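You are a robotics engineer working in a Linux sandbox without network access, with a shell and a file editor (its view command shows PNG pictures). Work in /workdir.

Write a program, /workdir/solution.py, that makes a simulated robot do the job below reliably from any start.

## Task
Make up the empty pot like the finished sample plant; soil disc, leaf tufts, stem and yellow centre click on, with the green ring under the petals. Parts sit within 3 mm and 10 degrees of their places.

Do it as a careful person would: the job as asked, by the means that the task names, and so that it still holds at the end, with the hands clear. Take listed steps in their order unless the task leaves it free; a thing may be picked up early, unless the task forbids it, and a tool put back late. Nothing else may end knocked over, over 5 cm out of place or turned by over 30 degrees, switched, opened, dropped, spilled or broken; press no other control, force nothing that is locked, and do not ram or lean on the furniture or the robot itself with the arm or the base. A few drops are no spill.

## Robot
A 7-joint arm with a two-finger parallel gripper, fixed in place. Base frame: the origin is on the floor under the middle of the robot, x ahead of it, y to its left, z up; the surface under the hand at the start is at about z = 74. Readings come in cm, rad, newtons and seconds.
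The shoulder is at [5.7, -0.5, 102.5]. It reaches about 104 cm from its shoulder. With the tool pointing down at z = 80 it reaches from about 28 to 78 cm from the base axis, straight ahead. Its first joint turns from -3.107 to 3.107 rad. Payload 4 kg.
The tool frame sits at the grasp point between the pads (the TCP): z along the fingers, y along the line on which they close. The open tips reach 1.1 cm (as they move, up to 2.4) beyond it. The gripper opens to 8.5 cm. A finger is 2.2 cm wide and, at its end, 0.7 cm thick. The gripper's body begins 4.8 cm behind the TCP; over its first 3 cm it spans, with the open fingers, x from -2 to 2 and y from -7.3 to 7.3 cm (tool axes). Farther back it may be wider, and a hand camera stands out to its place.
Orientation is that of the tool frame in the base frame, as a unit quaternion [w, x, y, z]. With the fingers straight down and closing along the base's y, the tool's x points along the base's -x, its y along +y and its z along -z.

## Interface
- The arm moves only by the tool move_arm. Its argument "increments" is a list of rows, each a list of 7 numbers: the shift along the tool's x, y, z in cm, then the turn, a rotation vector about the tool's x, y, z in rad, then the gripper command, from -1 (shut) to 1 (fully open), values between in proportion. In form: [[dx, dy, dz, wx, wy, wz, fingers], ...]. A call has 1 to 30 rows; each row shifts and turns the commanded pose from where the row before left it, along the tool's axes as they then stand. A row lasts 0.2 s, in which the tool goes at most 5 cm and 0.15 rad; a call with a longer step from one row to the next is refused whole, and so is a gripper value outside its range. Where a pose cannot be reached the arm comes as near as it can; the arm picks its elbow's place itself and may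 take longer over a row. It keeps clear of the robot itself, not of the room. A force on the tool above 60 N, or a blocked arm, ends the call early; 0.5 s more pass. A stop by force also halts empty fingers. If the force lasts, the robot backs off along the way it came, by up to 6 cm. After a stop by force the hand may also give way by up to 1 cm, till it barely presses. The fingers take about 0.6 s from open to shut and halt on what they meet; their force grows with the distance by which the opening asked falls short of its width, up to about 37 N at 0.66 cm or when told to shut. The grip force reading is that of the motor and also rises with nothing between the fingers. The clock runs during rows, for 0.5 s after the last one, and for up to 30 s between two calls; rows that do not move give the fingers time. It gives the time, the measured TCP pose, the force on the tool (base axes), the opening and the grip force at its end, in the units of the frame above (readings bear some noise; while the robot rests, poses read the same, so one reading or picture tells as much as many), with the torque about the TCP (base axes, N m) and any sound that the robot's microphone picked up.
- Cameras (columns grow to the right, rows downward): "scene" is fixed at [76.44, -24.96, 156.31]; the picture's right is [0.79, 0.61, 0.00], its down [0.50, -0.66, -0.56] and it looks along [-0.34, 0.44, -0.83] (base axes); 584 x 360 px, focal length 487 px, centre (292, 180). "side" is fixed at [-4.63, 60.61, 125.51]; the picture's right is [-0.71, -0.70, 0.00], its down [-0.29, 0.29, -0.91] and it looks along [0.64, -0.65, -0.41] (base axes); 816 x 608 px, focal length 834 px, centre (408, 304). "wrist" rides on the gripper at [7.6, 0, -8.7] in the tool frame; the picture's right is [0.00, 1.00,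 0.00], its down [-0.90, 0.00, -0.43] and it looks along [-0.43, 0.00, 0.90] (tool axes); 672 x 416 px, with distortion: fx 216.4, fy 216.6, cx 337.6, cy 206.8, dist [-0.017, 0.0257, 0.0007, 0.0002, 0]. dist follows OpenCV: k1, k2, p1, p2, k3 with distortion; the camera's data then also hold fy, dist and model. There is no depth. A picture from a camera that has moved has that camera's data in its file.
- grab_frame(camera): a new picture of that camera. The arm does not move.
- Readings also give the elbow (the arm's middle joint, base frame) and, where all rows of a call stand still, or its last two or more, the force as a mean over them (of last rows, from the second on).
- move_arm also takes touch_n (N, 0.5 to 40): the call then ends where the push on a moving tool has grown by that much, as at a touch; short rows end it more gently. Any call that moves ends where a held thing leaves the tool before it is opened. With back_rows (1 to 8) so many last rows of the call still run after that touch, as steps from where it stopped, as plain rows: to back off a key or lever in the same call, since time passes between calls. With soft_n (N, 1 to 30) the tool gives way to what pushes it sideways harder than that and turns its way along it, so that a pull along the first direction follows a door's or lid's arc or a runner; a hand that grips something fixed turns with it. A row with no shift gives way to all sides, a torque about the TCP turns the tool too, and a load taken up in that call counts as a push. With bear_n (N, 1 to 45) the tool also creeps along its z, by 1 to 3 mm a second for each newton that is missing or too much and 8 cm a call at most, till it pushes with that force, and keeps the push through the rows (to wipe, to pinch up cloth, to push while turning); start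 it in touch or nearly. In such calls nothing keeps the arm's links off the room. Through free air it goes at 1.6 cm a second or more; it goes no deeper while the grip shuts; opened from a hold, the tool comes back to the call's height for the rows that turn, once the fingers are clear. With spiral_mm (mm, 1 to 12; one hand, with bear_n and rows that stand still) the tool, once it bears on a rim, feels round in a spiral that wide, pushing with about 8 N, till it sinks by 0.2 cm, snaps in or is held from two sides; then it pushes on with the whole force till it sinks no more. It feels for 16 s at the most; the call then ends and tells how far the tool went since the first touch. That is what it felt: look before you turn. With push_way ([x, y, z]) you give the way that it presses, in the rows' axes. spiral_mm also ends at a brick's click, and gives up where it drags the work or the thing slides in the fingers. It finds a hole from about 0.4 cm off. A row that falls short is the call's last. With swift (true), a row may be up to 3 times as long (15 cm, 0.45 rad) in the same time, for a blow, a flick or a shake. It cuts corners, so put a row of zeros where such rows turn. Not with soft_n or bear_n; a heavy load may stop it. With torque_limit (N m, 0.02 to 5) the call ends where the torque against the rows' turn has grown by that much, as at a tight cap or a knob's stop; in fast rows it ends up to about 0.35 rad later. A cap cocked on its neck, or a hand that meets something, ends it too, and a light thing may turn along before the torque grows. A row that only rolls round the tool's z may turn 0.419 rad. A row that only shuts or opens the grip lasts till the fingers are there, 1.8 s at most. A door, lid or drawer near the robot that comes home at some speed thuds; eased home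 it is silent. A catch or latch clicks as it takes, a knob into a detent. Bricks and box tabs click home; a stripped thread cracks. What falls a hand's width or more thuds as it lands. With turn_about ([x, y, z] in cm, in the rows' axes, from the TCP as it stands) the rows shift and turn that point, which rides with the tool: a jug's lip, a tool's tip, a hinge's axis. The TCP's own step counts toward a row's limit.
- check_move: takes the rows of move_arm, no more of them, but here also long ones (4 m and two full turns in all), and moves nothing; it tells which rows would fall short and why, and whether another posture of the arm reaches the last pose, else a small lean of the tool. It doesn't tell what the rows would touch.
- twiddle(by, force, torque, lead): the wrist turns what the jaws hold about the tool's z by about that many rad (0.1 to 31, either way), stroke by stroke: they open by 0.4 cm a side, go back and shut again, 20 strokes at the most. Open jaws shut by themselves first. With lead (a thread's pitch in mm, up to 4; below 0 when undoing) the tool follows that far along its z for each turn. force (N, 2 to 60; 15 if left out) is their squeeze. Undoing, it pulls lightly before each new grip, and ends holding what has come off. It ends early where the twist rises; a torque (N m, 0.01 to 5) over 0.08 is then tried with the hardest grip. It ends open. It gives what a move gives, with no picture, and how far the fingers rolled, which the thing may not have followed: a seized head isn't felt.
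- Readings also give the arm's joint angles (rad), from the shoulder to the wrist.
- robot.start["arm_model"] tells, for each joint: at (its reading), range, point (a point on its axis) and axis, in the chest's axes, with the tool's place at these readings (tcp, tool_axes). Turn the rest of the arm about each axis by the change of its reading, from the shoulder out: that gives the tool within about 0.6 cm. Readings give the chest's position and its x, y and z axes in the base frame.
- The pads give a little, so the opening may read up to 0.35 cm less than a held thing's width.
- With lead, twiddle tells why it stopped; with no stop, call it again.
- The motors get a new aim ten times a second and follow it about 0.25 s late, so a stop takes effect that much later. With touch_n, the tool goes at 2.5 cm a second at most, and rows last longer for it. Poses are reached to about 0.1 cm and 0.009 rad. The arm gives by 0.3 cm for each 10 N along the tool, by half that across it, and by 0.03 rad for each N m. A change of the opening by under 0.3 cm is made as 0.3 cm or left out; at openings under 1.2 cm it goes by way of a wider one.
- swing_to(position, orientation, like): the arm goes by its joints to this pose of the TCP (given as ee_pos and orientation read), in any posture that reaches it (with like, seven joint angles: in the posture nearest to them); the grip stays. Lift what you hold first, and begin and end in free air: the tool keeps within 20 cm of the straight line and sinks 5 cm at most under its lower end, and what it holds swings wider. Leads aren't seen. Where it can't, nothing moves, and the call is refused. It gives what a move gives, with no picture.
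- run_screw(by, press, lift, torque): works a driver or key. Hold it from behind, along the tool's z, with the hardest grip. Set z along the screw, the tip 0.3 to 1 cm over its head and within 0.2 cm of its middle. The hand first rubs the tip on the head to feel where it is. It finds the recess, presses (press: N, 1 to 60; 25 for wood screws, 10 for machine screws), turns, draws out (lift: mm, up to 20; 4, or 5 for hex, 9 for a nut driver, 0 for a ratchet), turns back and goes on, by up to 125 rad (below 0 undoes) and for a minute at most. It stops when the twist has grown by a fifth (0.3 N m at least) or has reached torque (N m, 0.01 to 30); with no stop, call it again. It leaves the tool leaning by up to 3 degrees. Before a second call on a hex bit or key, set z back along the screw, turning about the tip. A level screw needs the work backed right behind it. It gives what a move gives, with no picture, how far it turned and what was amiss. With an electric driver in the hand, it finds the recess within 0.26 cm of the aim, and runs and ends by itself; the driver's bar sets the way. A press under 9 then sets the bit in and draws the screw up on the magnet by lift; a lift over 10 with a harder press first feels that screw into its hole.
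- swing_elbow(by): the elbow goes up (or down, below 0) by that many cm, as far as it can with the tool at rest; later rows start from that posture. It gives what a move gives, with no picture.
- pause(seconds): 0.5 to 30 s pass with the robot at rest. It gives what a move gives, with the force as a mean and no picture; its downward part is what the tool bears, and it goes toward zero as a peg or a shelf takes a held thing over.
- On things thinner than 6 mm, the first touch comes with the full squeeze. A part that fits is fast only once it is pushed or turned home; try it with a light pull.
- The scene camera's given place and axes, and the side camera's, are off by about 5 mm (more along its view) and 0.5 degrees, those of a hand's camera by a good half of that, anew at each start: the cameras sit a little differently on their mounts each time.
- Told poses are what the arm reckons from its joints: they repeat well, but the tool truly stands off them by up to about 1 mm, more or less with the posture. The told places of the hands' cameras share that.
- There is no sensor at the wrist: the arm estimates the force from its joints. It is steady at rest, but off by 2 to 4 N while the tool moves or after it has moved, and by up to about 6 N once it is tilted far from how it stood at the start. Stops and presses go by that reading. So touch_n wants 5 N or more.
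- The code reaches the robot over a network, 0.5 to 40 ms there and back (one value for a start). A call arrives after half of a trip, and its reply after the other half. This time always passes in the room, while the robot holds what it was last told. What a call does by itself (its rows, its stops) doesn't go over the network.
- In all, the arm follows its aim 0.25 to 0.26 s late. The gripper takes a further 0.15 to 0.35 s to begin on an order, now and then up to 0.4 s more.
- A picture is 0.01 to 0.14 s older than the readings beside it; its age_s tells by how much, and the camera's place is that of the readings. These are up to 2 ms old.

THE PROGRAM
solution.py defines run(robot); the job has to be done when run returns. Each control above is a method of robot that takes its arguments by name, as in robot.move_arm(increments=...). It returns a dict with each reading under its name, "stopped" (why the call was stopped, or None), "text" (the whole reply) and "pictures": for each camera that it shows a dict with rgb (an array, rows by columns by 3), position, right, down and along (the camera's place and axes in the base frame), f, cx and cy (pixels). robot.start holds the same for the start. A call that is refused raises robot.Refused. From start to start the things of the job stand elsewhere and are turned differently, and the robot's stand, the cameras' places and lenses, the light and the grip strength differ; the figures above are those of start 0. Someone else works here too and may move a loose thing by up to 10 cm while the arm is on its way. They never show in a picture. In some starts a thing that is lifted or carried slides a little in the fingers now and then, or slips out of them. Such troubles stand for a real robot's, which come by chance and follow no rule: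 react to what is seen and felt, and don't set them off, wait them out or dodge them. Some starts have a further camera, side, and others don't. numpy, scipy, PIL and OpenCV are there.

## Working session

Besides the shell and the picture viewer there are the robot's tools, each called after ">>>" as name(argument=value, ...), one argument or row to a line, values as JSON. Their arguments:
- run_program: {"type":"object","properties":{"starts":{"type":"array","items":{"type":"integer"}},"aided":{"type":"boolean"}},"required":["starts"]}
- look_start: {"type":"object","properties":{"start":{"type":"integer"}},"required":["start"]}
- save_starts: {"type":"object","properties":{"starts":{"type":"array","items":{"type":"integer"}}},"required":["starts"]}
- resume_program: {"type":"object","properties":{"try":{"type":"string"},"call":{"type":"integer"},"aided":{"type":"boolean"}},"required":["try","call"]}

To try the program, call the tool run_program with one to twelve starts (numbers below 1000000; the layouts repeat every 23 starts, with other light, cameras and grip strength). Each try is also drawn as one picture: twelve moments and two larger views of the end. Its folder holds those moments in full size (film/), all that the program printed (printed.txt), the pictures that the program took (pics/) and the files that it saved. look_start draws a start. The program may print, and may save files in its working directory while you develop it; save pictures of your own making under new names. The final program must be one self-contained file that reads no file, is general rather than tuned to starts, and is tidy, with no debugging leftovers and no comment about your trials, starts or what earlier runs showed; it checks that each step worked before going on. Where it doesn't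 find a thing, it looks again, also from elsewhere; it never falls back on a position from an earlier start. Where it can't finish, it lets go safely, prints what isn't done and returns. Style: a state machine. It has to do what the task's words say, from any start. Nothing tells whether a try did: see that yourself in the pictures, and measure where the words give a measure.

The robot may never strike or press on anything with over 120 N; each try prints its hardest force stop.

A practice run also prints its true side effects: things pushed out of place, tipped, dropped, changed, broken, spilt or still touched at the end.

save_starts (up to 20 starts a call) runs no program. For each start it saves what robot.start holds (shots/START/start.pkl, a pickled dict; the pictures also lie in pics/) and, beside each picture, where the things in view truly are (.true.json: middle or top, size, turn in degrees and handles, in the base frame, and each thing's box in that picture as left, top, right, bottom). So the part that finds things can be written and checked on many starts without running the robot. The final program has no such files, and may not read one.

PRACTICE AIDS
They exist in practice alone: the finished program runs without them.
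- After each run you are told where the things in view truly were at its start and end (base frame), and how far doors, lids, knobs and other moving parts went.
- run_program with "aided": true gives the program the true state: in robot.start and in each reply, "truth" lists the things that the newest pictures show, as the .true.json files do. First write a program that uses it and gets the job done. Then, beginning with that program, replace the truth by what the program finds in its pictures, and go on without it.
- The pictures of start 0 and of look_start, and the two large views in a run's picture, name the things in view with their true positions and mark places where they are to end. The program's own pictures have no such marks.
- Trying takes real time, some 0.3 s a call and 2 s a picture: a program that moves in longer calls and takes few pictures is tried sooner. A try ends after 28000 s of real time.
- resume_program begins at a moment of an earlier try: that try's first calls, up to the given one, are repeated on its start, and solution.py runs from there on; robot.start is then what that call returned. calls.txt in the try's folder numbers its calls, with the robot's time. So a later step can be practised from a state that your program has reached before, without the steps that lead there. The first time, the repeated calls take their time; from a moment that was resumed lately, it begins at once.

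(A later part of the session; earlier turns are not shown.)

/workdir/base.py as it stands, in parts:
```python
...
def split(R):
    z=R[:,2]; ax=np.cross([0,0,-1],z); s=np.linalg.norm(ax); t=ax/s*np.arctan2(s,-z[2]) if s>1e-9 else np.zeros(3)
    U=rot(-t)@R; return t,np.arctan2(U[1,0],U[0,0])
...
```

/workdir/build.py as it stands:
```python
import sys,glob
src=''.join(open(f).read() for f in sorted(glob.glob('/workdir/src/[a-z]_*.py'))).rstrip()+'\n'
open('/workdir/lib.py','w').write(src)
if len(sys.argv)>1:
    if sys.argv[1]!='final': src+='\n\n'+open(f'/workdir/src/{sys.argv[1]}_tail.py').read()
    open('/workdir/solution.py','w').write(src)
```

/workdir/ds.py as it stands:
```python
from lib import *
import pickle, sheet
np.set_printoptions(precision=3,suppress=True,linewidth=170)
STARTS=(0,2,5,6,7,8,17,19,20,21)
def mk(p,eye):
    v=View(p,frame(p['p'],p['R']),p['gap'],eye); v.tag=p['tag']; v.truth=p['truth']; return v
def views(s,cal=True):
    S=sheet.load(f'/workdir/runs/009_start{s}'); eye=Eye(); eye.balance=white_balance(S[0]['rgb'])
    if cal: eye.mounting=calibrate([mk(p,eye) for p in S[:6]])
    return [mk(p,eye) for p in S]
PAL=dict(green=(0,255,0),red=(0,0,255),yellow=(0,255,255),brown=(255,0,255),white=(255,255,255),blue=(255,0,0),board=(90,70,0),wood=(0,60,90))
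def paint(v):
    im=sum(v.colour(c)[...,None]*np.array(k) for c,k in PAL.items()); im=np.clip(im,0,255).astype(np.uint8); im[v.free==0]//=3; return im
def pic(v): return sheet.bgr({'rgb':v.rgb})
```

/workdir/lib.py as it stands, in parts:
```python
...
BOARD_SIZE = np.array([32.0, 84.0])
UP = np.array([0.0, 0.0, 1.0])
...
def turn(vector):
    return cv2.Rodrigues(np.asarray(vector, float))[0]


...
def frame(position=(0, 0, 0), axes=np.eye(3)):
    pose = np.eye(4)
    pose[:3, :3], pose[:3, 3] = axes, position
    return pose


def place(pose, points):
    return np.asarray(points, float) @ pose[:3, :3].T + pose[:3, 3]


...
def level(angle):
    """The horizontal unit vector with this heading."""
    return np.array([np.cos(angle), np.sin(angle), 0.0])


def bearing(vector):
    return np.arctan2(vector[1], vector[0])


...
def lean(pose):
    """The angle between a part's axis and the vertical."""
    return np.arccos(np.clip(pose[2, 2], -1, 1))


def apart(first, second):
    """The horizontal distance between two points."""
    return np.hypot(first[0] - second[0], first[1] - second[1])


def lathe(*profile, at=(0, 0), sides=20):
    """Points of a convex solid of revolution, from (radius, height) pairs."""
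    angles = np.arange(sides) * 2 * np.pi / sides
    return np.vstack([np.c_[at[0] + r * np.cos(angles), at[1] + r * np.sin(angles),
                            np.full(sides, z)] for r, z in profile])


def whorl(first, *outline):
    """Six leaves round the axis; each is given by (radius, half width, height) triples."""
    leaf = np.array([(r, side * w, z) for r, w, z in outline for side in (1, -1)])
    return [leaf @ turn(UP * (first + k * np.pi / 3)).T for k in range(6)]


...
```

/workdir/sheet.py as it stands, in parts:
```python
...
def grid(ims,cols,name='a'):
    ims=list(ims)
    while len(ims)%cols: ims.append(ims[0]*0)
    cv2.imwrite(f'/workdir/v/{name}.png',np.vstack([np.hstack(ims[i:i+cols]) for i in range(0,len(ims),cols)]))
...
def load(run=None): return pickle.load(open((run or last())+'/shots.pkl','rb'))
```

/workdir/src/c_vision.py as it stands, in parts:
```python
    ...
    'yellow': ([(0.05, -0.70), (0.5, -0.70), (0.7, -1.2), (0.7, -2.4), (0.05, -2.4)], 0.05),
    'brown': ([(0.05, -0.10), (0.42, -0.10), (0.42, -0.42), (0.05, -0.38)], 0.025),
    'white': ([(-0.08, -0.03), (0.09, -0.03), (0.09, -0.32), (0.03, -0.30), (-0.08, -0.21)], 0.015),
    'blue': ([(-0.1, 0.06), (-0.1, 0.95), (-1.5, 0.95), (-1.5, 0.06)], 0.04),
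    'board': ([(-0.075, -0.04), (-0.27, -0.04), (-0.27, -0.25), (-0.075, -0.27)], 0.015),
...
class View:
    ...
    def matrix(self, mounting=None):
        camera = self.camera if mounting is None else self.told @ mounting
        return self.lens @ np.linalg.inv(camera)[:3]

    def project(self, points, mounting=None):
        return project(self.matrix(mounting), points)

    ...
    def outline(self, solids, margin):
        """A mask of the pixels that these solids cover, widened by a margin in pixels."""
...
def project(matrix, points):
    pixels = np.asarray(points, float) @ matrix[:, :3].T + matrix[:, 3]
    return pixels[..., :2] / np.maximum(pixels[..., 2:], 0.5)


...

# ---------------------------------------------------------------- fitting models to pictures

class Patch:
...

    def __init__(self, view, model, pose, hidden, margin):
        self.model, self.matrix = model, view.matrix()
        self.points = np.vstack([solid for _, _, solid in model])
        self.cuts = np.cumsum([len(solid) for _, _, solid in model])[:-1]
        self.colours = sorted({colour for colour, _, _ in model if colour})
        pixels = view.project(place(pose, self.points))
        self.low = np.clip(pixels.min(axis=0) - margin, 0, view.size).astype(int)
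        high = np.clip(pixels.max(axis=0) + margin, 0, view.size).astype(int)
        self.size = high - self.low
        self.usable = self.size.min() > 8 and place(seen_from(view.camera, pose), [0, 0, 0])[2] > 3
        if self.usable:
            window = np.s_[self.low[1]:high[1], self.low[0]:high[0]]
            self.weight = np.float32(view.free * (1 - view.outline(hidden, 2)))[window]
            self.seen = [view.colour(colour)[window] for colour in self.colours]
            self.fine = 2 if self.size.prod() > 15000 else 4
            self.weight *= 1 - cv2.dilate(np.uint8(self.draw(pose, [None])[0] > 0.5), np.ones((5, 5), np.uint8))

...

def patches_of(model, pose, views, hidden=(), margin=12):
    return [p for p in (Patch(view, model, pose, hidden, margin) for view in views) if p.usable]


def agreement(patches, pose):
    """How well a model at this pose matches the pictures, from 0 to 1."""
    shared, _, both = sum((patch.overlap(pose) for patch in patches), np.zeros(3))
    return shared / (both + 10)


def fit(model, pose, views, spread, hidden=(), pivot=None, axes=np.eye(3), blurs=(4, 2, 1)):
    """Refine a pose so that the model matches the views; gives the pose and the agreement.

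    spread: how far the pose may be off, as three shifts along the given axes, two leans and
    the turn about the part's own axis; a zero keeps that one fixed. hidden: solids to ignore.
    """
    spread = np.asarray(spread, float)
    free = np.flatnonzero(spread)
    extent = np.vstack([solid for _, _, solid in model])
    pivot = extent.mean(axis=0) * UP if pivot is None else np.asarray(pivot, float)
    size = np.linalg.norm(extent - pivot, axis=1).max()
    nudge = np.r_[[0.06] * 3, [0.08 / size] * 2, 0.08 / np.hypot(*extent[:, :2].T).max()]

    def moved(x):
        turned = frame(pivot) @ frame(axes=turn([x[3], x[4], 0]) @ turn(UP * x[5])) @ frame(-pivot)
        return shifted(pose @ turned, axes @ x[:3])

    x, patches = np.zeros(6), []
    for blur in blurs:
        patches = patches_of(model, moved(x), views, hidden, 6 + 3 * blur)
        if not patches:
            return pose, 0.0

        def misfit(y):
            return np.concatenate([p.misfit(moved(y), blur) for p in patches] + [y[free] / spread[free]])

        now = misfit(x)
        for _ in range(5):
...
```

View /workdir/v/a.png

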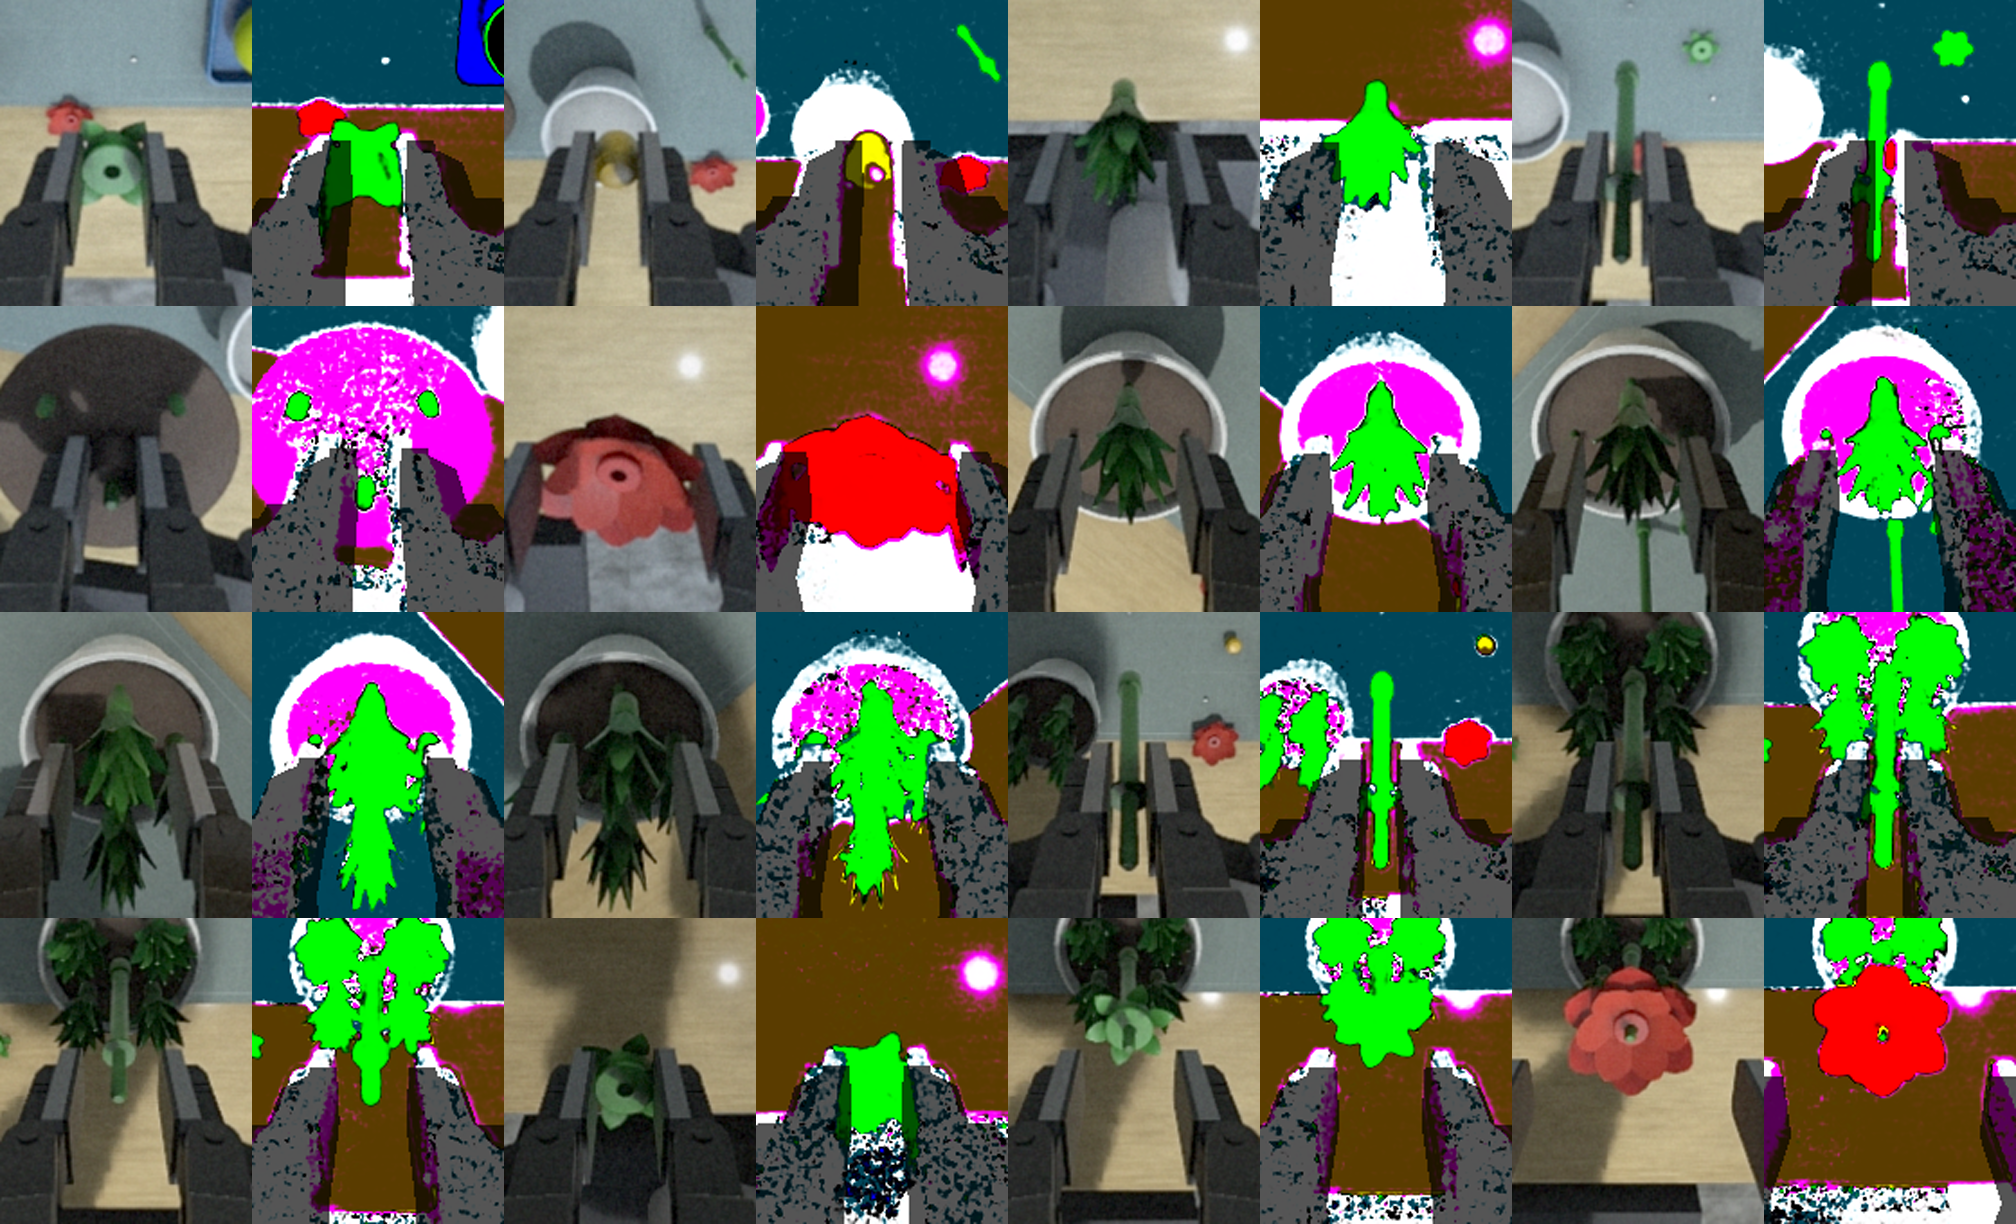

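```bash
cd /workdir && python3 - <<'E'
s=open('src/c_vision.py').read()
s=s.replace("""    'white': ([(-0.08, -0.03), (0.09, -0.03), (0.09, -0.32), (0.03, -0.30), (-0.08, -0.21)], 0.015),
""","""    'drab': ([(-0.08, 0.02), (0.42, 0.02), (0.42, -0.42), (0.1, -0.37), (-0.08, -0.22)], 0.02),
    'lime': ([(0.0, -0.75), (0.0, -2.8), (-0.6, -2.8), (-0.2, -0.95)], 0.03),
""")
s=s.replace("""    'brown': ([(0.05, -0.10), (0.42, -0.10), (0.42, -0.42), (0.05, -0.38)], 0.025),
""","")
# split the fitting part into its own file
i=s.index("\n# ---------------------------------------------------------------- fitting models")
fitpart=s[i:]; s=s[:i]
open('src/c_vision.py','w').write(s)
fitpart=fitpart.replace("def __init__(self, view, model, pose, hidden, margin):","def __init__(self, view, model, pose, others, margin):")
fitpart=fitpart.replace("""            self.weight = np.float32(view.free * (1 - view.outline(hidden, 2)))[window]
""","""            hidden = [solid for other in others if other.confuses(view, pose, self.colours)
                      for solid in other.solids()]
            self.weight = np.float32(view.free[window] * (1 - view.outline(hidden, 2)[window]))
""")
fitpart=fitpart.replace("views, hidden=(), margin=12","views, others=(), margin=8").replace("pose, hidden, margin) for view","pose, others, margin) for view")
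fitpart=fitpart.replace("spread, hidden=(), pivot","spread, others=(), pivot").replace("views, hidden, 6 + 3","views, others, 6 + 3").replace("hidden: solids to ignore.","others: things to look past.")
open('src/e_fit.py','w').write(fitpart)
E
cat > src/d_parts.py <<'E'

# ---------------------------------------------------------------- the parts

@dataclass(frozen=True, eq=False)
class Kind:
    name: str
    colour: str
    model: list            # painted solids, as the colour maps show them
    radius: float
    height: float
    period: float = 0.0    # angle after which it looks the same again; 0 if it is round
    hold: float = 0.0      # height of the point that the pads take
    depth: float = 0.0     # how far the finger tips reach past that point
    floor: float = 0.0     # height that the finger tips have to stay above
    width: float = 0.0     # opening when it is held
    opening: float = 0.0   # opening to come down on it with
    seat: float = 0.0      # height of its place above the pot's underside
    entry: float = 0.0     # how far above its place it first meets what takes it
    clicks: bool = False


def painted(colour, *solids, strength=1.0):
    return [(colour, strength, solid) for solid in solids]


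PEGS = [2.9 * level(np.pi / 4 + k * np.pi / 2) for k in range(4)]
PEG_MODEL = painted('green', lathe((0.31, 0), (0.31, 0.85), sides=10))


def model_at(model, pose):
    return [(colour, strength, place(pose, solid)) for colour, strength, solid in model]


POT = Kind('pot', 'drab', radius=5.05, height=7.5, model=(
    painted(None, lathe((4.4, 0), (4.8, 5.5), sides=40))
    + painted('drab', lathe((5.0, 5.9), (5.1, 7.4), sides=40))))

DISC = Kind('soil disc', 'drab', radius=4.45, height=3.5, period=np.pi / 2, model=(
    painted('drab', lathe((4.42, 0), (4.42, 0.8), sides=40))
    + [solid for peg in PEGS for solid in model_at(PEG_MODEL, frame(peg + 0.8 * UP))]
    + painted('drab', lathe((0.8, 0.8), (0.8, 2.6))) + model_at(PEG_MODEL, frame(2.6 * UP))),
    hold=1.9, depth=0.75, floor=1.05, width=1.6, opening=3.2, seat=5.8, entry=1.7, clicks=True)

TUFT = Kind('leaf tuft', 'green', radius=1.7, height=7.7, model=(
    painted('green', lathe((1.13, 4.37), (1.45, 5.7), (0.89, 7.23)), strength=0.45)
    + painted('green', lathe((0.52, 0), (0.52, 1.95)),
              lathe((0.52, 1.95), (1.13, 4.37), (1.07, 5.75), (0.51, 7.18)))),
    hold=5.9, depth=0.9, floor=4.0, width=3.35, opening=5.2, seat=6.6, entry=0.9, clicks=True)

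STEM = Kind('stem', 'green', radius=0.6, height=12.65, model=painted(
    'green', lathe((0.57, 0), (0.57, 1.74)), lathe((0.35, 1), (0.35, 9.9)),
    lathe((0.61, 9.75), (0.61, 10.0)), lathe((0.27, 9.9), (0.27, 12.48))),
    hold=9.9, depth=1.6, floor=7.0, width=1.16, opening=2.8, seat=8.4, entry=0.9, clicks=True)

SEPALS = Kind('green ring', 'green', radius=1.0, height=1.0, period=np.pi / 3, model=painted(
    'green', *whorl(0, (0.9, 0.7, 0.3), (1.64, 0.45, 0.49), (2.0, 0.05, 0.58)), lathe((1.02, 0), (1.02, 1))),
    hold=0.65, depth=0.42, floor=0.2, width=1.95, opening=3.6, seat=18.4, entry=2.65)

PETALS = Kind('petal ring', 'red', radius=2.9, height=1.5, period=np.pi / 3, model=painted(
    'red', *whorl(0, (0.5, 0.4, 0), (1.63, 1.38, 0.62), (2.52, 0.75, 1.16), (2.89, 0.08, 1.38)),
    *whorl(np.pi / 6, (0.4, 0.3, 0.3), (1.71, 1.01, 1.19), (2.27, 0.08, 1.55)), lathe((0.65, 0), (0.65, 0.8))),
    hold=1.3, depth=0.85, floor=0.25, width=5.04, opening=6.8, seat=19.4, entry=1.65)

CENTRE = Kind('yellow centre', 'yellow', radius=0.75, height=1.75, model=painted(
    'yellow', lathe((0.63, 0.09), (0.63, 1.54), (0.43, 1.83))),
    hold=1.1, depth=0.5, floor=0.55, width=1.5, opening=3.2, seat=20.2, entry=0.85, clicks=True)

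ASSEMBLY = [DISC, TUFT, TUFT, TUFT, TUFT, STEM, SEPALS, PETALS, CENTRE]


@dataclass(eq=False)
class Thing:
    kind: Kind
    pose: np.ndarray

    def point(self, height):
        return place(self.pose, height * UP)

    @property
    def middle(self):
        return self.point(self.kind.height / 2)

    def solids(self):
        """Solids that enclose all that shows of it."""
        solids = [solid for _, _, solid in self.kind.model]
        if self.kind is TUFT:
            solids.append(lathe((1.1, 4), (1.75, 5.9), (0.9, 7.7)))
        return [place(self.pose, solid) for solid in solids]

    def confuses(self, view, pose, colours):
        """Whether it may cover a model at this pose in this view, or be taken for it."""
        camera = view.camera[:3, 3]
        in_front = apart(camera, self.middle) < apart(camera, pose[:3, 3]) + self.kind.radius
        above = self.point(self.kind.height)[2] > pose[2, 3] + 2
        return self.kind.colour in colours or (in_front and above)

    def posts(self):
        """Upright cylinders (x, y, radius, top) that enclose it."""
        kind = self.kind
        count = 1 + int(kind.height * np.sin(lean(self.pose)) / 0.7)
        centres = [self.point(h) for h in np.linspace(kind.height, 0, count)]
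        return [(x, y, kind.radius, z + kind.radius * np.sin(lean(self.pose))) for x, y, z in centres]

E
cat > src/f_find.py <<'E'

# ---------------------------------------------------------------- finding things

class Plan:
    """A map of the work area seen from above, and the kit's board on it."""

    def __init__(self, origin, low, high, cell):
        self.cell = cell
        self.corner = origin @ frame([low[0], low[1], 0])
        self.size = tuple(int((b - a) / cell) for a, b in zip(low, high))
        self.board = origin

    def points(self, mask):
        rows, columns = np.nonzero(mask)
        return place(self.corner, np.c_[columns, rows, 0 * rows] * self.cell)

    def votes(self, views, colours, z):
        """For each cell, how many views show one of these colours at this height."""
        plane = frame([0, 0, z]) @ self.corner @ np.diag([self.cell, self.cell, 1, 1])
        total = np.zeros(self.size[::-1], np.float32)
        rows, columns = np.indices(total.shape)
        for view in views:
            warp = (view.matrix() @ plane)[:, [0, 1, 3]]
            picture = np.float32(sum(view.colour(colour) for colour in colours) * view.free)
            ahead = warp[2, 0] * columns + warp[2, 1] * rows + warp[2, 2] > 1
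            total += ahead * cv2.warpPerspective(picture, warp, self.size,
                                                 flags=cv2.WARP_INVERSE_MAP | cv2.INTER_LINEAR)
        return total

    def occupied(self, views, colour, z):
        """Cells that show this colour at this height and through which the ground hardly ever shows."""
        found = self.votes(views, [colour], z)
        clear = self.votes(views, [name for name in ('wood', 'board') if name != colour], z)
        return np.uint8((found > min(1.2, 0.55 * len(views))) & (found > 2.2 * clear))

    def blobs(self, mask, thinnest=0.0):
        """The points of each connected patch of a mask, the largest first."""
        width = 2 * int(thinnest / self.cell / 2) + 1
        mask = cv2.morphologyEx(mask, cv2.MORPH_OPEN, cv2.getStructuringElement(cv2.MORPH_ELLIPSE, (width, width)))
        count, labels = cv2.connectedComponents(mask)
        return sorted((self.points(labels == k) for k in range(1, count)), key=len, reverse=True)

    def inside(self, points):
        """How far these points lie inside the board's edge (below 0: outside)."""
        local = place(np.linalg.inv(self.board), points)[..., :2]
        return np.min(BOARD_SIZE / 2 - np.abs(local), axis=-1)

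    def ground(self, points):
        return np.where(self.inside(points) > 0, BOARD_Z, TABLE_Z)


def find_board(views):
    """The board's frame (x across it, away from the robot) and the size of what was seen of it."""
    plan = Plan(np.eye(4), (-120, -120), (120, 120), 0.3)
    found = plan.votes(views, ['board'], BOARD_Z)
    blobs = plan.blobs(np.uint8(found > 0.4 + plan.votes(views, ['wood'], BOARD_Z)), 2.0)
    if not blobs or len(blobs[0]) * plan.cell ** 2 < 150:
        return None, np.zeros(2)
    centre, size, angle = cv2.minAreaRect(np.float32(blobs[0][:, :2]))
    heading = np.radians(angle) + (np.pi / 2 if size[0] > size[1] else 0)
    heading += np.pi if level(heading)[:2] @ centre < 0 else 0
    return frame([*centre, 0], turn(UP * heading)), np.sort(size)


def find_clutter(plan, views, pot):
    """Posts round what is not part of the job: the dish, the ball and the sample plant."""
    posts = []
    for colour, z, radius, top in (('blue', BOARD_Z + 2, 0.5, BOARD_Z + 2.3), ('lime', BOARD_Z + 4, 0.7, BOARD_Z + 7.1),
                                   ('green', TABLE_Z + 14.5, 6.0, TABLE_Z + 23)):
        mask = cv2.morphologyEx(plan.occupied(views, colour, z), cv2.MORPH_OPEN, np.ones((3, 3), np.uint8))
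        sparse = np.zeros_like(mask)
        sparse[::3, ::3] = mask[::3, ::3]
        posts += [(x, y, radius, top) for x, y, _ in plan.points(sparse)
                  if colour != 'green' or (plan.inside([x, y, 0]) < 0 and apart((x, y), pot.middle) > 12)]
    return posts


def resting_poses(kind, points, ground):
    """The ways in which a part may stand or lie on the patch of these points."""
    centre = points.mean(axis=0) * [1, 1, 0] + ground * UP
    spins = [turn(UP * kind.period * k / 3) for k in range(3 if kind.period else 1)]
    poses = [frame(centre, spin) for spin in spins]
    if kind in (SEPALS, PETALS, CENTRE):
        poses += [frame(centre + kind.height * UP, spin @ turn([np.pi, 0, 0])) for spin in spins]

    def lying(middle, heading, rise=0.0, spin=np.eye(3)):
        axes = turn(UP * heading) @ turn([0, np.pi / 2 - rise, 0]) @ spin
        return frame(middle - axes[:, 2] * kind.height / 2, axes)

    if kind in (SEPALS, CENTRE):
        poses += [lying(centre + kind.radius * UP, heading, spin=spin)
                  for heading in np.arange(12) * np.pi / 6 for spin in spins]
    if kind in (TUFT, STEM) and len(points) > 10:
        offsets = (points - centre) * [1, 1, 0]
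        along = np.linalg.svd(offsets, full_matrices=False)[2][0]
        low, high = np.min(offsets @ along), np.max(offsets @ along)
        if high - low > 0.4 * kind.height:
            rise, lift = (0.17, 1.2) if kind is TUFT else (0.0, 0.6)
            middle = centre + along * (low + high) / 2 + lift * UP
            poses += [lying(middle, bearing(along * way), rise) for way in (1, -1)]
    return poses


def settle(kind, pose, views, others, plan):
    """Fit a loose part; one that turns out upright is put squarely on the ground."""
    spin = 0.3 if kind.period else 0
    tilt = 0.15 if kind in (POT, DISC, PETALS) or 1 < lean(pose) < 2 else 0
    pose, score = fit(kind.model, pose, views, [1, 1, 0.4, tilt, tilt, spin], others)
    if lean(pose) < 0.04:
        position = pose[:3, 3] * [1, 1, 0]
        edge_on = abs(plan.inside(position)) < 0.6
        ground = min(TABLE_Z, BOARD_Z, key=lambda z: abs(z - pose[2, 3])) if edge_on else plan.ground(position)
        upright = frame(position + ground * UP, turn(UP * bearing(pose[:, 0])))
        pose, score = fit(kind.model, upright, views, [0.5, 0.5, 0.04, 0, 0, spin], others, blurs=(2, 1))
    return pose, score


def find(kinds, views, plan, others=(), near=None):
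    """All parts of these kinds that the views show, the best match first."""
    candidates = []
    for kind in dict.fromkeys(kinds):
        slices = {POT: (7.0,), DISC: (0.8,)}.get(kind, (0.5, 1.1))
        mask = np.max([plan.occupied(views, kind.colour, ground + z)
                       for ground in (TABLE_Z, BOARD_Z) for z in slices], axis=0)
        for points in plan.blobs(mask, kind.radius if kind.colour == 'drab' else 0):
            centre, area = points.mean(axis=0), len(points) * plan.cell ** 2
            if not 0.1 * kind.radius ** 2 < area < 8 * kind.radius ** 2 + 40:
                continue
            if near is not None and apart(centre, near) > 16:
                continue
            poses = resting_poses(kind, points, plan.ground(centre))
            scores = [agreement(patches_of(kind.model, pose, views, others), pose) for pose in poses]
            tried = []
            for score, pose in sorted(zip(scores, poses), key=lambda entry: -entry[0]):
                if score > max(0.15, 0.7 * max(scores)) and all(pose[:3, 2] @ axis < 0.7 for axis in tried):
                    tried.append(pose[:3, 2])
                    pose, score = settle(kind, pose, views, others, plan)
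                    candidates.append((score * (1 if lean(pose) < 2 else 0.95), Thing(kind, pose)))
    things = []
    for score, thing in sorted(candidates, key=lambda entry: -entry[0]):
        taken = any(other.kind.colour == thing.kind.colour
                    and apart(other.middle, thing.middle) < max(2.5, other.kind.radius) for other in things)
        if score > (0.7 if thing.kind.colour == 'drab' else 0.45) and not taken:
            thing.score = score
            things.append(thing)
    return things

E
python3 build.py && cat > tfind.py <<'E'
from ds import *
import time,sys
NM={'empty flower pot':POT,'soil disc':DISC,'leaf tuft':TUFT,'flower stem':STEM,'sepal ring':SEPALS,'petal ring':PETALS,'flower centre':CENTRE}
def match(th,T):
    c=[t for t in T if NM.get(t['name']) is th.kind]
    if not c: return f'{th.kind.name} NOTRUTH'
    t=min(c,key=lambda t:apart(t['centre'],th.middle)); d=th.middle-t['centre']
    return f"{th.kind.name.split()[-1][:4] if 'ring' not in th.kind.name else th.kind.name[:4]}[{th.score:.2f} {d[0]:.2f},{d[1]:.2f},{d[2]:.2f} {np.degrees(lean(th.pose)):.0f}/{t['tilt']}"+(f" h{np.degrees(bearing(th.pose[:,2])):.0f}" if lean(th.pose)>1 else '')+']'
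if __name__=='__main__':
  for s in STARTS:
    V=views(s); t0=time.time(); B,size=find_board(V[:6]); T=[t for v in V[:6] for t in v.truth]
    tb=[t for t in T if t['name']=='plant kit board'][0]
    plan=Plan(B,(-45,-55),(35,60),0.3); th=find([POT]+ASSEMBLY,V[:6],plan); cl=np.array(find_clutter(plan,V[:6],[t for t in th if t.kind is POT][0]))
    print(s,'board',B[:2,3]-tb['centre'][:2],size,f'{time.time()-t0:.1f}s',{z:int((cl[:,3]==z).sum()) for z in np.unique(cl[:,3]).tolist()},len(th)); print('   S',' '.join(match(t,T) for t in th))
    out=[];t0=time.time()
    for i in range(6,27,3):
        k=NM[V[i].tag]; p0=[t for t in T if t['name']==V[i].tag][0]['centre']; me=min((t for t in th if t.kind is k),key=lambda t:apart(t.middle,p0),default=None)
        r=find([k],V[i:i+2],plan,[t for t in th if t is not me],p0)
        out+=[match(t,V[i+1].truth) for t in r] or [k.name+' NONE']
    print('   C',' '.join(out),f'{time.time()-t0:.1f}s')
E
python3 tfind.py
```

```text
0 board [-0.15  0.05] [31.5 83.7] 15.6s {77.2: 63, 82.0: 54} 15
   S pot[0.97 -0.03,0.00,0.23 0/0] peta[0.93 -0.00,0.08,0.01 4/3] pot[0.88 2.49,-49.00,7.44 8/0] tuft[0.87 0.06,0.02,-0.01 0/0] tuft[0.85 0.05,0.08,-0.01 0/0] tuft[0.83 0.06,0.03,-0.00 0/0] tuft[0.83 0.06,0.03,0.00 0/0] disc[0.81 -0.01,0.14,-0.07 4/0] pot[0.79 4.21,53.37,6.06 19/0] stem[0.79 -0.01,-0.02,0.13 0/0] pot[0.79 -1.57,47.83,-1.80 0/0] gree[0.71 0.05,0.04,0.23 90/90 h178] tuft[0.68 23.75,-48.21,-0.70 0/0] tuft[0.68 19.04,-48.48,-0.76 10/0] gree[0.51 41.99,-34.73,9.11 40/90]
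   C soil disc NONE pot[0.98 0.01,-0.01,0.10 0/0] tuft[0.83 0.04,0.07,0.12 0/0] stem[0.90 -0.02,-0.02,0.05 0/0] gree[0.80 0.08,0.04,0.27 89/90 h3] peta[0.96 -0.04,0.07,-0.02 4/3] cent[0.81 0.11,0.08,0.03 0/0] 1.7s
2 board [ 0.3 -0.2] [31.8 83.4] 19.7s {77.2: 69, 82.0: 51} 18
   S pot[0.96 0.22,-0.02,0.15 3/0] peta[0.92 0.31,-0.00,-0.06 3/0] pot[0.90 50.42,0.45,-5.09 19/0] disc[0.87 0.20,-0.34,0.16 11/9] pot[0.86 -49.36,-7.77,7.79 15/0] gree[0.86 0.17,-0.01,-0.11 0/0] pot[0.84 51.69,-10.18,6.31 28/0] tuft[0.80 0.14,-0.22,0.11 0/0] tuft[0.77 0.10,-0.29,0.05 0/0] tuft[0.77 -0.00,-0.19,0.06 0/0] gree[0.66 30.78,4.16,3.31 72/0 h-94] stem[0.66 0.06,0.08,0.06 0/0] tuft[0.64 -47.19,-18.84,-0.70 0/0] cent[0.64 0.15,-0.17,0.01 0/0] tuft[0.61 -47.44,-14.20,-0.68 0/0] tuft[0.58 -43.41,-12.79,3.25 72/0 h-170] tuft[0.46 -44.68,-17.02,3.16 140/0 h30] gree[0.46 -11.42,-40.23,8.00 145/0 h-147]
   C soil disc NONE pot[0.98 0.06,-0.01,-0.02 0/0] tuft[0.79 0.14,0.06,-0.04 0/0] stem[0.86 0.12,0.01,0.02 0/0] gree[0.93 0.02,-0.15,-0.10 0/0] peta[0.96 0.17,-0.08,-0.08 2/0] cent[0.76 -0.04,-0.14,-0.03 0/0] 1.2s
5 board [0.05 0.2 ] [31.5 83.4] 17.7s {77.2: 72, 82.0: 53, 97.0: 2} 17
   S pot[0.97 -0.04,0.08,0.09 0/0] peta[0.94 -0.03,0.11,-0.03 18/17] gree[0.88 -0.03,0.09,-0.08 0/0] pot[0.87 1.46,49.21,-5.38 3/0] tuft[0.87 0.01,0.03,0.01 0/0] disc[0.86 -0.03,0.08,-0.07 0/0] tuft[0.85 0.04,0.15,0.09 0/0] tuft[0.85 0.03,0.13,0.07 0/0] tuft[0.84 0.05,0.13,0.01 0/0] stem[0.82 -0.01,-0.00,0.09 0/0] pot[0.79 6.45,52.36,6.80 19/0] tuft[0.66 22.76,-22.31,-0.73 0/0] cent[0.65 -0.06,0.03,-0.09 0/0] tuft[0.64 17.95,-22.37,-0.34 11/0] gree[0.52 36.70,-11.96,10.06 180/0 h-70] tuft[0.46 18.66,-17.26,5.53 129/0 h93] cent[0.45 17.85,-11.77,1.26 109/0 h57]
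   C soil disc NONE pot[0.98 -0.18,0.03,0.02 0/0] tuft[0.82 -0.01,-0.01,0.05 0/0] stem[0.90 -0.00,-0.02,0.06 0/0] gree[0.93 0.04,0.01,0.00 0/0] peta[0.96 -0.14,0.01,0.02 15/17] cent[0.86 -0.13,0.03,-0.03 0/0] 1.2s
6 board [-0.8  -0.05] [33.  83.7] 21.1s {77.2: 73, 82.0: 53} 17
   S pot[0.97 0.05,-0.07,0.10 9/8] peta[0.94 0.11,-0.05,0.10 0/0] pot[0.88 13.43,47.31,-5.33 3/8] tuft[0.86 0.13,-0.02,-0.06 0/0] stem[0.86 0.02,-0.05,0.12 0/0] disc[0.85 0.14,0.09,-0.20 9/6] tuft[0.85 0.07,-0.08,0.14 0/0] tuft[0.83 0.11,-0.00,-0.04 0/0] pot[0.81 14.57,-54.67,8.13 30/8] tuft[0.81 0.06,-0.03,-0.01 0/0] cent[0.77 0.09,-0.05,-0.02 0/0] gree[0.70 0.04,-0.07,0.10 0/0] tuft[0.69 16.88,-31.27,-0.87 24/0] tuft[0.66 21.02,-30.46,-0.84 0/0] gree[0.53 51.42,-27.61,4.40 108/0 h-1] cent[0.53 22.79,-33.53,1.44 95/0 h-101] gree[0.46 46.61,-23.94,9.67 180/0 h-50]
   C soil disc NONE pot[0.98 0.01,0.03,-0.00 8/8] tuft[0.78 0.08,0.08,0.00 0/0] stem[0.90 0.07,0.06,0.05 0/0] gree[0.91 0.09,0.05,0.04 0/0] peta[0.97 0.17,-0.02,0.08 3/0] cent[0.78 0.09,0.05,-0.02 0/0] 1.2s
7 board [-0.251  0.178] [31.774 83.401] 21.0s {77.2: 66, 82.0: 48} 14
   S pot[0.96 -0.10,0.10,0.14 0/0] pot[0.89 4.17,55.32,-4.98 17/0] disc[0.88 0.07,0.06,0.07 0/0] pot[0.87 -1.13,-47.12,8.70 20/0] tuft[0.84 -0.07,0.14,0.00 0/0] tuft[0.84 -0.00,0.11,0.00 0/0] peta[0.82 -0.01,0.12,0.00 3/0] tuft[0.81 0.02,0.12,-0.04 0/0] tuft[0.80 -0.01,0.15,0.07 0/0] stem[0.76 -0.06,0.02,0.09 0/0] tuft[0.76 22.57,-15.85,-0.85 0/0] gree[0.71 0.07,0.03,0.21 89/90 h-179] cent[0.69 0.03,0.02,0.03 42/0] cent[0.52 17.09,-19.53,0.34 55/0]
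   C soil disc NONE pot[0.97 -0.15,0.05,-0.04 0/0] tuft[0.79 0.00,0.09,0.01 0/0] stem[0.87 -0.03,0.04,0.03 0/0] gree[0.77 0.02,-0.00,0.01 94/90 h-4] peta[0.96 -0.10,0.11,-0.08 4/0] cent[0.87 0.07,0.08,0.00 0/0] 1.2s
8 board [ 0.253 -0.241] [31.843 84.069] 19.9s {77.2: 73, 82.0: 54} 15
   S pot[0.96 0.16,-0.13,0.18 0/0] peta[0.93 0.20,-0.11,0.04 0/0] pot[0.87 -0.14,48.84,-5.61 4/0] disc[0.87 0.32,-0.15,0.00 14/10] tuft[0.83 0.29,-0.14,0.08 0/0] tuft[0.83 0.32,-0.05,0.00 0/0] tuft[0.80 0.22,-0.05,0.03 0/0] tuft[0.80 0.28,-0.03,-0.15 0/0] stem[0.78 0.17,-0.15,0.21 0/0] cent[0.76 0.20,-0.25,0.09 0/0] tuft[0.73 20.96,-45.25,-0.08 14/0] gree[0.70 0.22,-0.17,0.19 0/0] tuft[0.60 22.24,-40.86,2.06 95/0 h-68] cent[0.56 16.73,-12.15,1.55 49/0] gree[0.55 36.70,-26.70,1.96 57/0]
   C soil disc NONE pot[0.96 0.15,-0.08,-0.03 0/0] tuft[0.80 0.16,-0.14,0.13 0/0] stem[0.89 0.18,-0.08,0.07 0/0] gree[0.89 0.26,-0.07,-0.02 0/0] peta[0.96 0.17,-0.17,-0.14 3/0] cent[0.83 0.13,-0.19,-0.05 0/0] 1.7s
17 board [-0.15  0.15] [31.5 83.7] 18.5s {77.2: 67, 82.0: 54} 18
   S pot[0.98 -0.16,0.05,0.14 0/0] peta[0.94 -0.09,0.08,0.02 0/0] gree[0.90 -0.13,0.07,0.03 0/0] stem[0.89 -0.12,0.05,0.08 0/0] disc[0.88 -0.07,0.06,0.05 12/10] pot[0.87 -0.65,43.37,-5.50 9/0] pot[0.86 3.32,-55.77,7.76 11/0] tuft[0.83 -0.11,0.08,-0.15 0/0] tuft[0.82 -0.05,0.09,-0.09 0/0] tuft[0.82 -0.11,0.07,0.08 0/0] cent[0.80 -0.12,0.06,-0.08 0/0] tuft[0.80 -0.06,0.10,-0.04 0/0] pot[0.80 4.50,46.37,6.24 20/0] tuft[0.68 14.92,-44.02,-0.77 11/0] tuft[0.67 19.55,-43.66,-0.73 0/0] gree[0.47 42.13,-26.82,9.85 180/0 h-90] gree[0.45 44.23,-28.43,7.96 49/0] cent[0.45 10.75,-42.58,1.27 92/0 h-102]
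   C soil disc NONE pot[0.99 -0.05,0.02,0.03 0/0] tuft[0.80 -0.01,0.07,0.06 0/0] stem[0.92 -0.03,0.07,0.02 0/0] gree[0.92 0.04,0.08,0.01 0/0] peta[0.97 0.05,0.13,-0.15 4/0] cent[0.84 -0.03,0.10,0.03 0/0] 1.4s
19 board [-0.65  0.25] [33.3 83.7] 19.6s {77.2: 76, 82.0: 53} 17
   S pot[0.96 0.18,0.09,0.20 9/9] peta[0.94 0.25,0.08,-0.10 0/0] pot[0.88 13.41,43.50,-4.78 6/9] pot[0.87 11.86,-55.37,8.60 5/9] tuft[0.86 0.27,0.11,0.14 0/0] tuft[0.85 0.18,-0.07,0.10 0/0] disc[0.84 0.08,0.02,-0.01 6/0] stem[0.84 0.14,-0.00,0.11 0/0] tuft[0.82 0.28,0.09,0.02 0/0] cent[0.76 0.20,0.08,-0.00 0/0] gree[0.73 -5.96,-0.29,4.40 107/0 h33] tuft[0.67 18.38,-24.13,-0.39 17/0] gree[0.63 0.21,0.20,0.08 0/0] tuft[0.63 22.41,-23.18,-0.83 0/0] tuft[0.61 15.41,-18.33,6.61 97/0 h124] gree[0.53 49.67,-51.99,4.78 58/0 h161] cent[0.52 21.48,-32.39,0.90 50/0]
   C soil disc NONE pot[0.97 0.21,0.01,0.12 8/9] tuft[0.80 0.23,-0.08,0.16 0/0] stem[0.87 0.11,-0.09,0.09 0/0] gree[0.91 0.18,0.05,0.09 0/0] peta[0.97 0.20,-0.02,0.03 0/0] cent[0.80 0.19,-0.01,0.17 13/0] 1.8s
20 board [-0.    0.05] [31.8 83.7] 19.0s {77.2: 68, 82.0: 54} 17
   S pot[0.96 0.00,0.04,0.14 0/0] pot[0.88 18.11,57.04,-4.35 3/0] disc[0.87 0.08,0.04,-0.05 11/7] gree[0.86 -0.01,-0.03,0.04 0/0] tuft[0.85 0.01,-0.13,0.04 0/0] tuft[0.85 0.22,-0.00,0.06 0/0] pot[0.84 18.68,-43.07,7.71 2/0] tuft[0.82 0.20,0.05,0.02 0/0] tuft[0.81 -0.01,-0.12,0.01 0/0] stem[0.78 -0.10,-0.13,0.08 0/0] cent[0.75 -0.18,-0.08,0.00 0/0] peta[0.74 0.04,0.04,0.34 10/0] tuft[0.69 18.99,-30.11,-0.86 30/0] tuft[0.67 23.21,-29.40,-0.81 0/0] cent[0.52 21.32,-11.17,0.91 51/0] gree[0.49 33.34,-30.15,5.59 51/0] gree[0.48 30.23,-28.52,8.80 180/0 h-50]
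   C soil disc NONE pot[0.98 0.06,-0.10,0.09 0/0] tuft[0.79 0.11,-0.04,0.07 0/0] stem[0.85 0.01,0.03,0.03 0/0] gree[0.93 0.11,-0.11,0.06 0/0] peta[0.96 0.10,-0.11,-0.04 5/0] cent[0.84 -0.01,-0.07,-0.04 0/0] 1.8s
21 board [ 0.124 -0.13 ] [31.97  83.926] 19.3s {77.2: 65, 82.0: 54, 97.0: 4} 17
   S pot[0.96 0.05,-0.07,0.12 11/12] stem[0.89 0.14,-0.08,0.14 0/0] pot[0.87 13.00,50.85,-5.45 4/12] gree[0.87 0.22,-0.05,-0.02 0/0] pot[0.85 15.90,-49.70,7.54 19/12] tuft[0.85 0.15,0.09,-0.02 0/0] tuft[0.84 0.21,-0.02,0.00 0/0] tuft[0.82 0.20,-0.05,0.02 0/0] pot[0.79 19.39,52.51,7.41 21/12] tuft[0.78 0.11,0.05,-0.11 0/0] peta[0.75 0.28,0.02,0.67 16/0] cent[0.71 0.18,-0.08,0.03 0/0] tuft[0.64 31.87,-37.54,-0.59 0/0] tuft[0.63 27.11,-37.63,-0.08 14/0] gree[0.51 29.82,-43.27,9.36 46/0] gree[0.48 31.93,-46.87,6.66 42/0] cent[0.47 22.91,-23.88,0.91 79/0 h91]
   C soil disc NONE pot[0.98 0.14,-0.08,-0.03 11/12] tuft[0.81 0.10,0.01,0.11 0/0] stem[0.87 0.09,-0.06,0.03 0/0] gree[0.93 0.09,0.09,-0.02 0/0] peta[0.96 0.19,0.09,0.01 0/0] cent[0.83 0.12,-0.00,0.06 0/0] 1.5s
```

```bash
cd /workdir && python3 - <<'E'
import sys; sys.path.insert(0,'/workdir')
from shp import *
ims=[]
def z(v,P,r=2.6):
    c=v.project(P); d=np.linalg.norm(v.camera[:3,3]-P); s=160/(r*216/d); M=np.array([[s,0,160-s*c[0]],[0,s,160-s*c[1]]])
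    return cv2.warpAffine(sheet.bgr({'rgb':v.rgb},.6),M,(320,320),flags=cv2.INTER_CUBIC)
for s in (0,7,17):
    V=views(s)
    for v in V[18:21]+([V[8]] if s==0 else [V[23]] if s==17 else []):
        t=[t for t in v.truth if t['name']=='sepal ring'][0]; ims.append(z(v,np.array(t['centre']))); print(s,t['centre'],t['yaw'],v.camera[:3,3]-t['centre'],np.degrees(bearing(v.tool[:,0])))
S=sheet.load('runs/008_start3')
for i in (2,3):
    p=S[i]; print(p['cam'],p['rgb'].shape)
    t=[t for t in p['truth'] if t['name']=='sepal ring'][0]; b=t['box']; cx,cy=(b[0]+b[2])/2,(b[1]+b[3])/2; s=5
    ims.append(cv2.warpAffine(sheet.bgr(p,.6),np.array([[s,0,160-s*cx],[0,s,160-s*cy]]),(320,320),flags=cv2.INTER_CUBIC))
sheet.grid(ims,5,'a')
V=views(17); B,_=find_board(V[:6]); plan=Plan(B,(-45,-55),(35,60),0.3)
m=plan.occupied(V[6:8],'drab',74.8); 
for p in plan.blobs(m,4.45): print(p.mean(0),len(p)*.09)
E
```

```text
0 [46.4, 7.3, 74.9] 94.0 [ 4.393 -8.606 24.895] 11.250378591069358
0 [46.4, 7.3, 74.9] 94.0 [ 1.033  8.748 24.781] 11.478813767100343
0 [46.4, 7.3, 74.9] 94.0 [ 7.624  1.235 12.935] 11.592011382915588
0 [46.4, 7.3, 74.9] 94.0 [ 3.594  5.794 14.245] -23.653512761463944
7 [55.7, -18.4, 74.9] -91.0 [ 5.789 -7.5   25.747] 22.485795967079863
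7 [55.7, -18.4, 74.9] -91.0 [-0.856  9.171 25.576] 22.14661897989542
7 [55.7, -18.4, 74.9] -91.0 [ 7.102  2.89  20.156] 22.7322535436225
17 [45.1, -10.4, 74.5] 26.0 [-3.988 -8.509 25.314] -40.49509019771687
17 [45.1, -10.4, 74.5] 26.0 [ 7.699  5.4   25.085] -40.34823896839067
17 [45.1, -10.4, 74.5] 26.0 [ 5.679 -4.79  12.265] -40.24036859638652
17 [45.1, -10.4, 74.5] 26.0 [15.914 -8.684 23.774] -16.9085067744325
side (608, 816, 3)Traceback (most recent call last):
  File "<stdin>", line 14, in <module>
KeyError: 'box'
```

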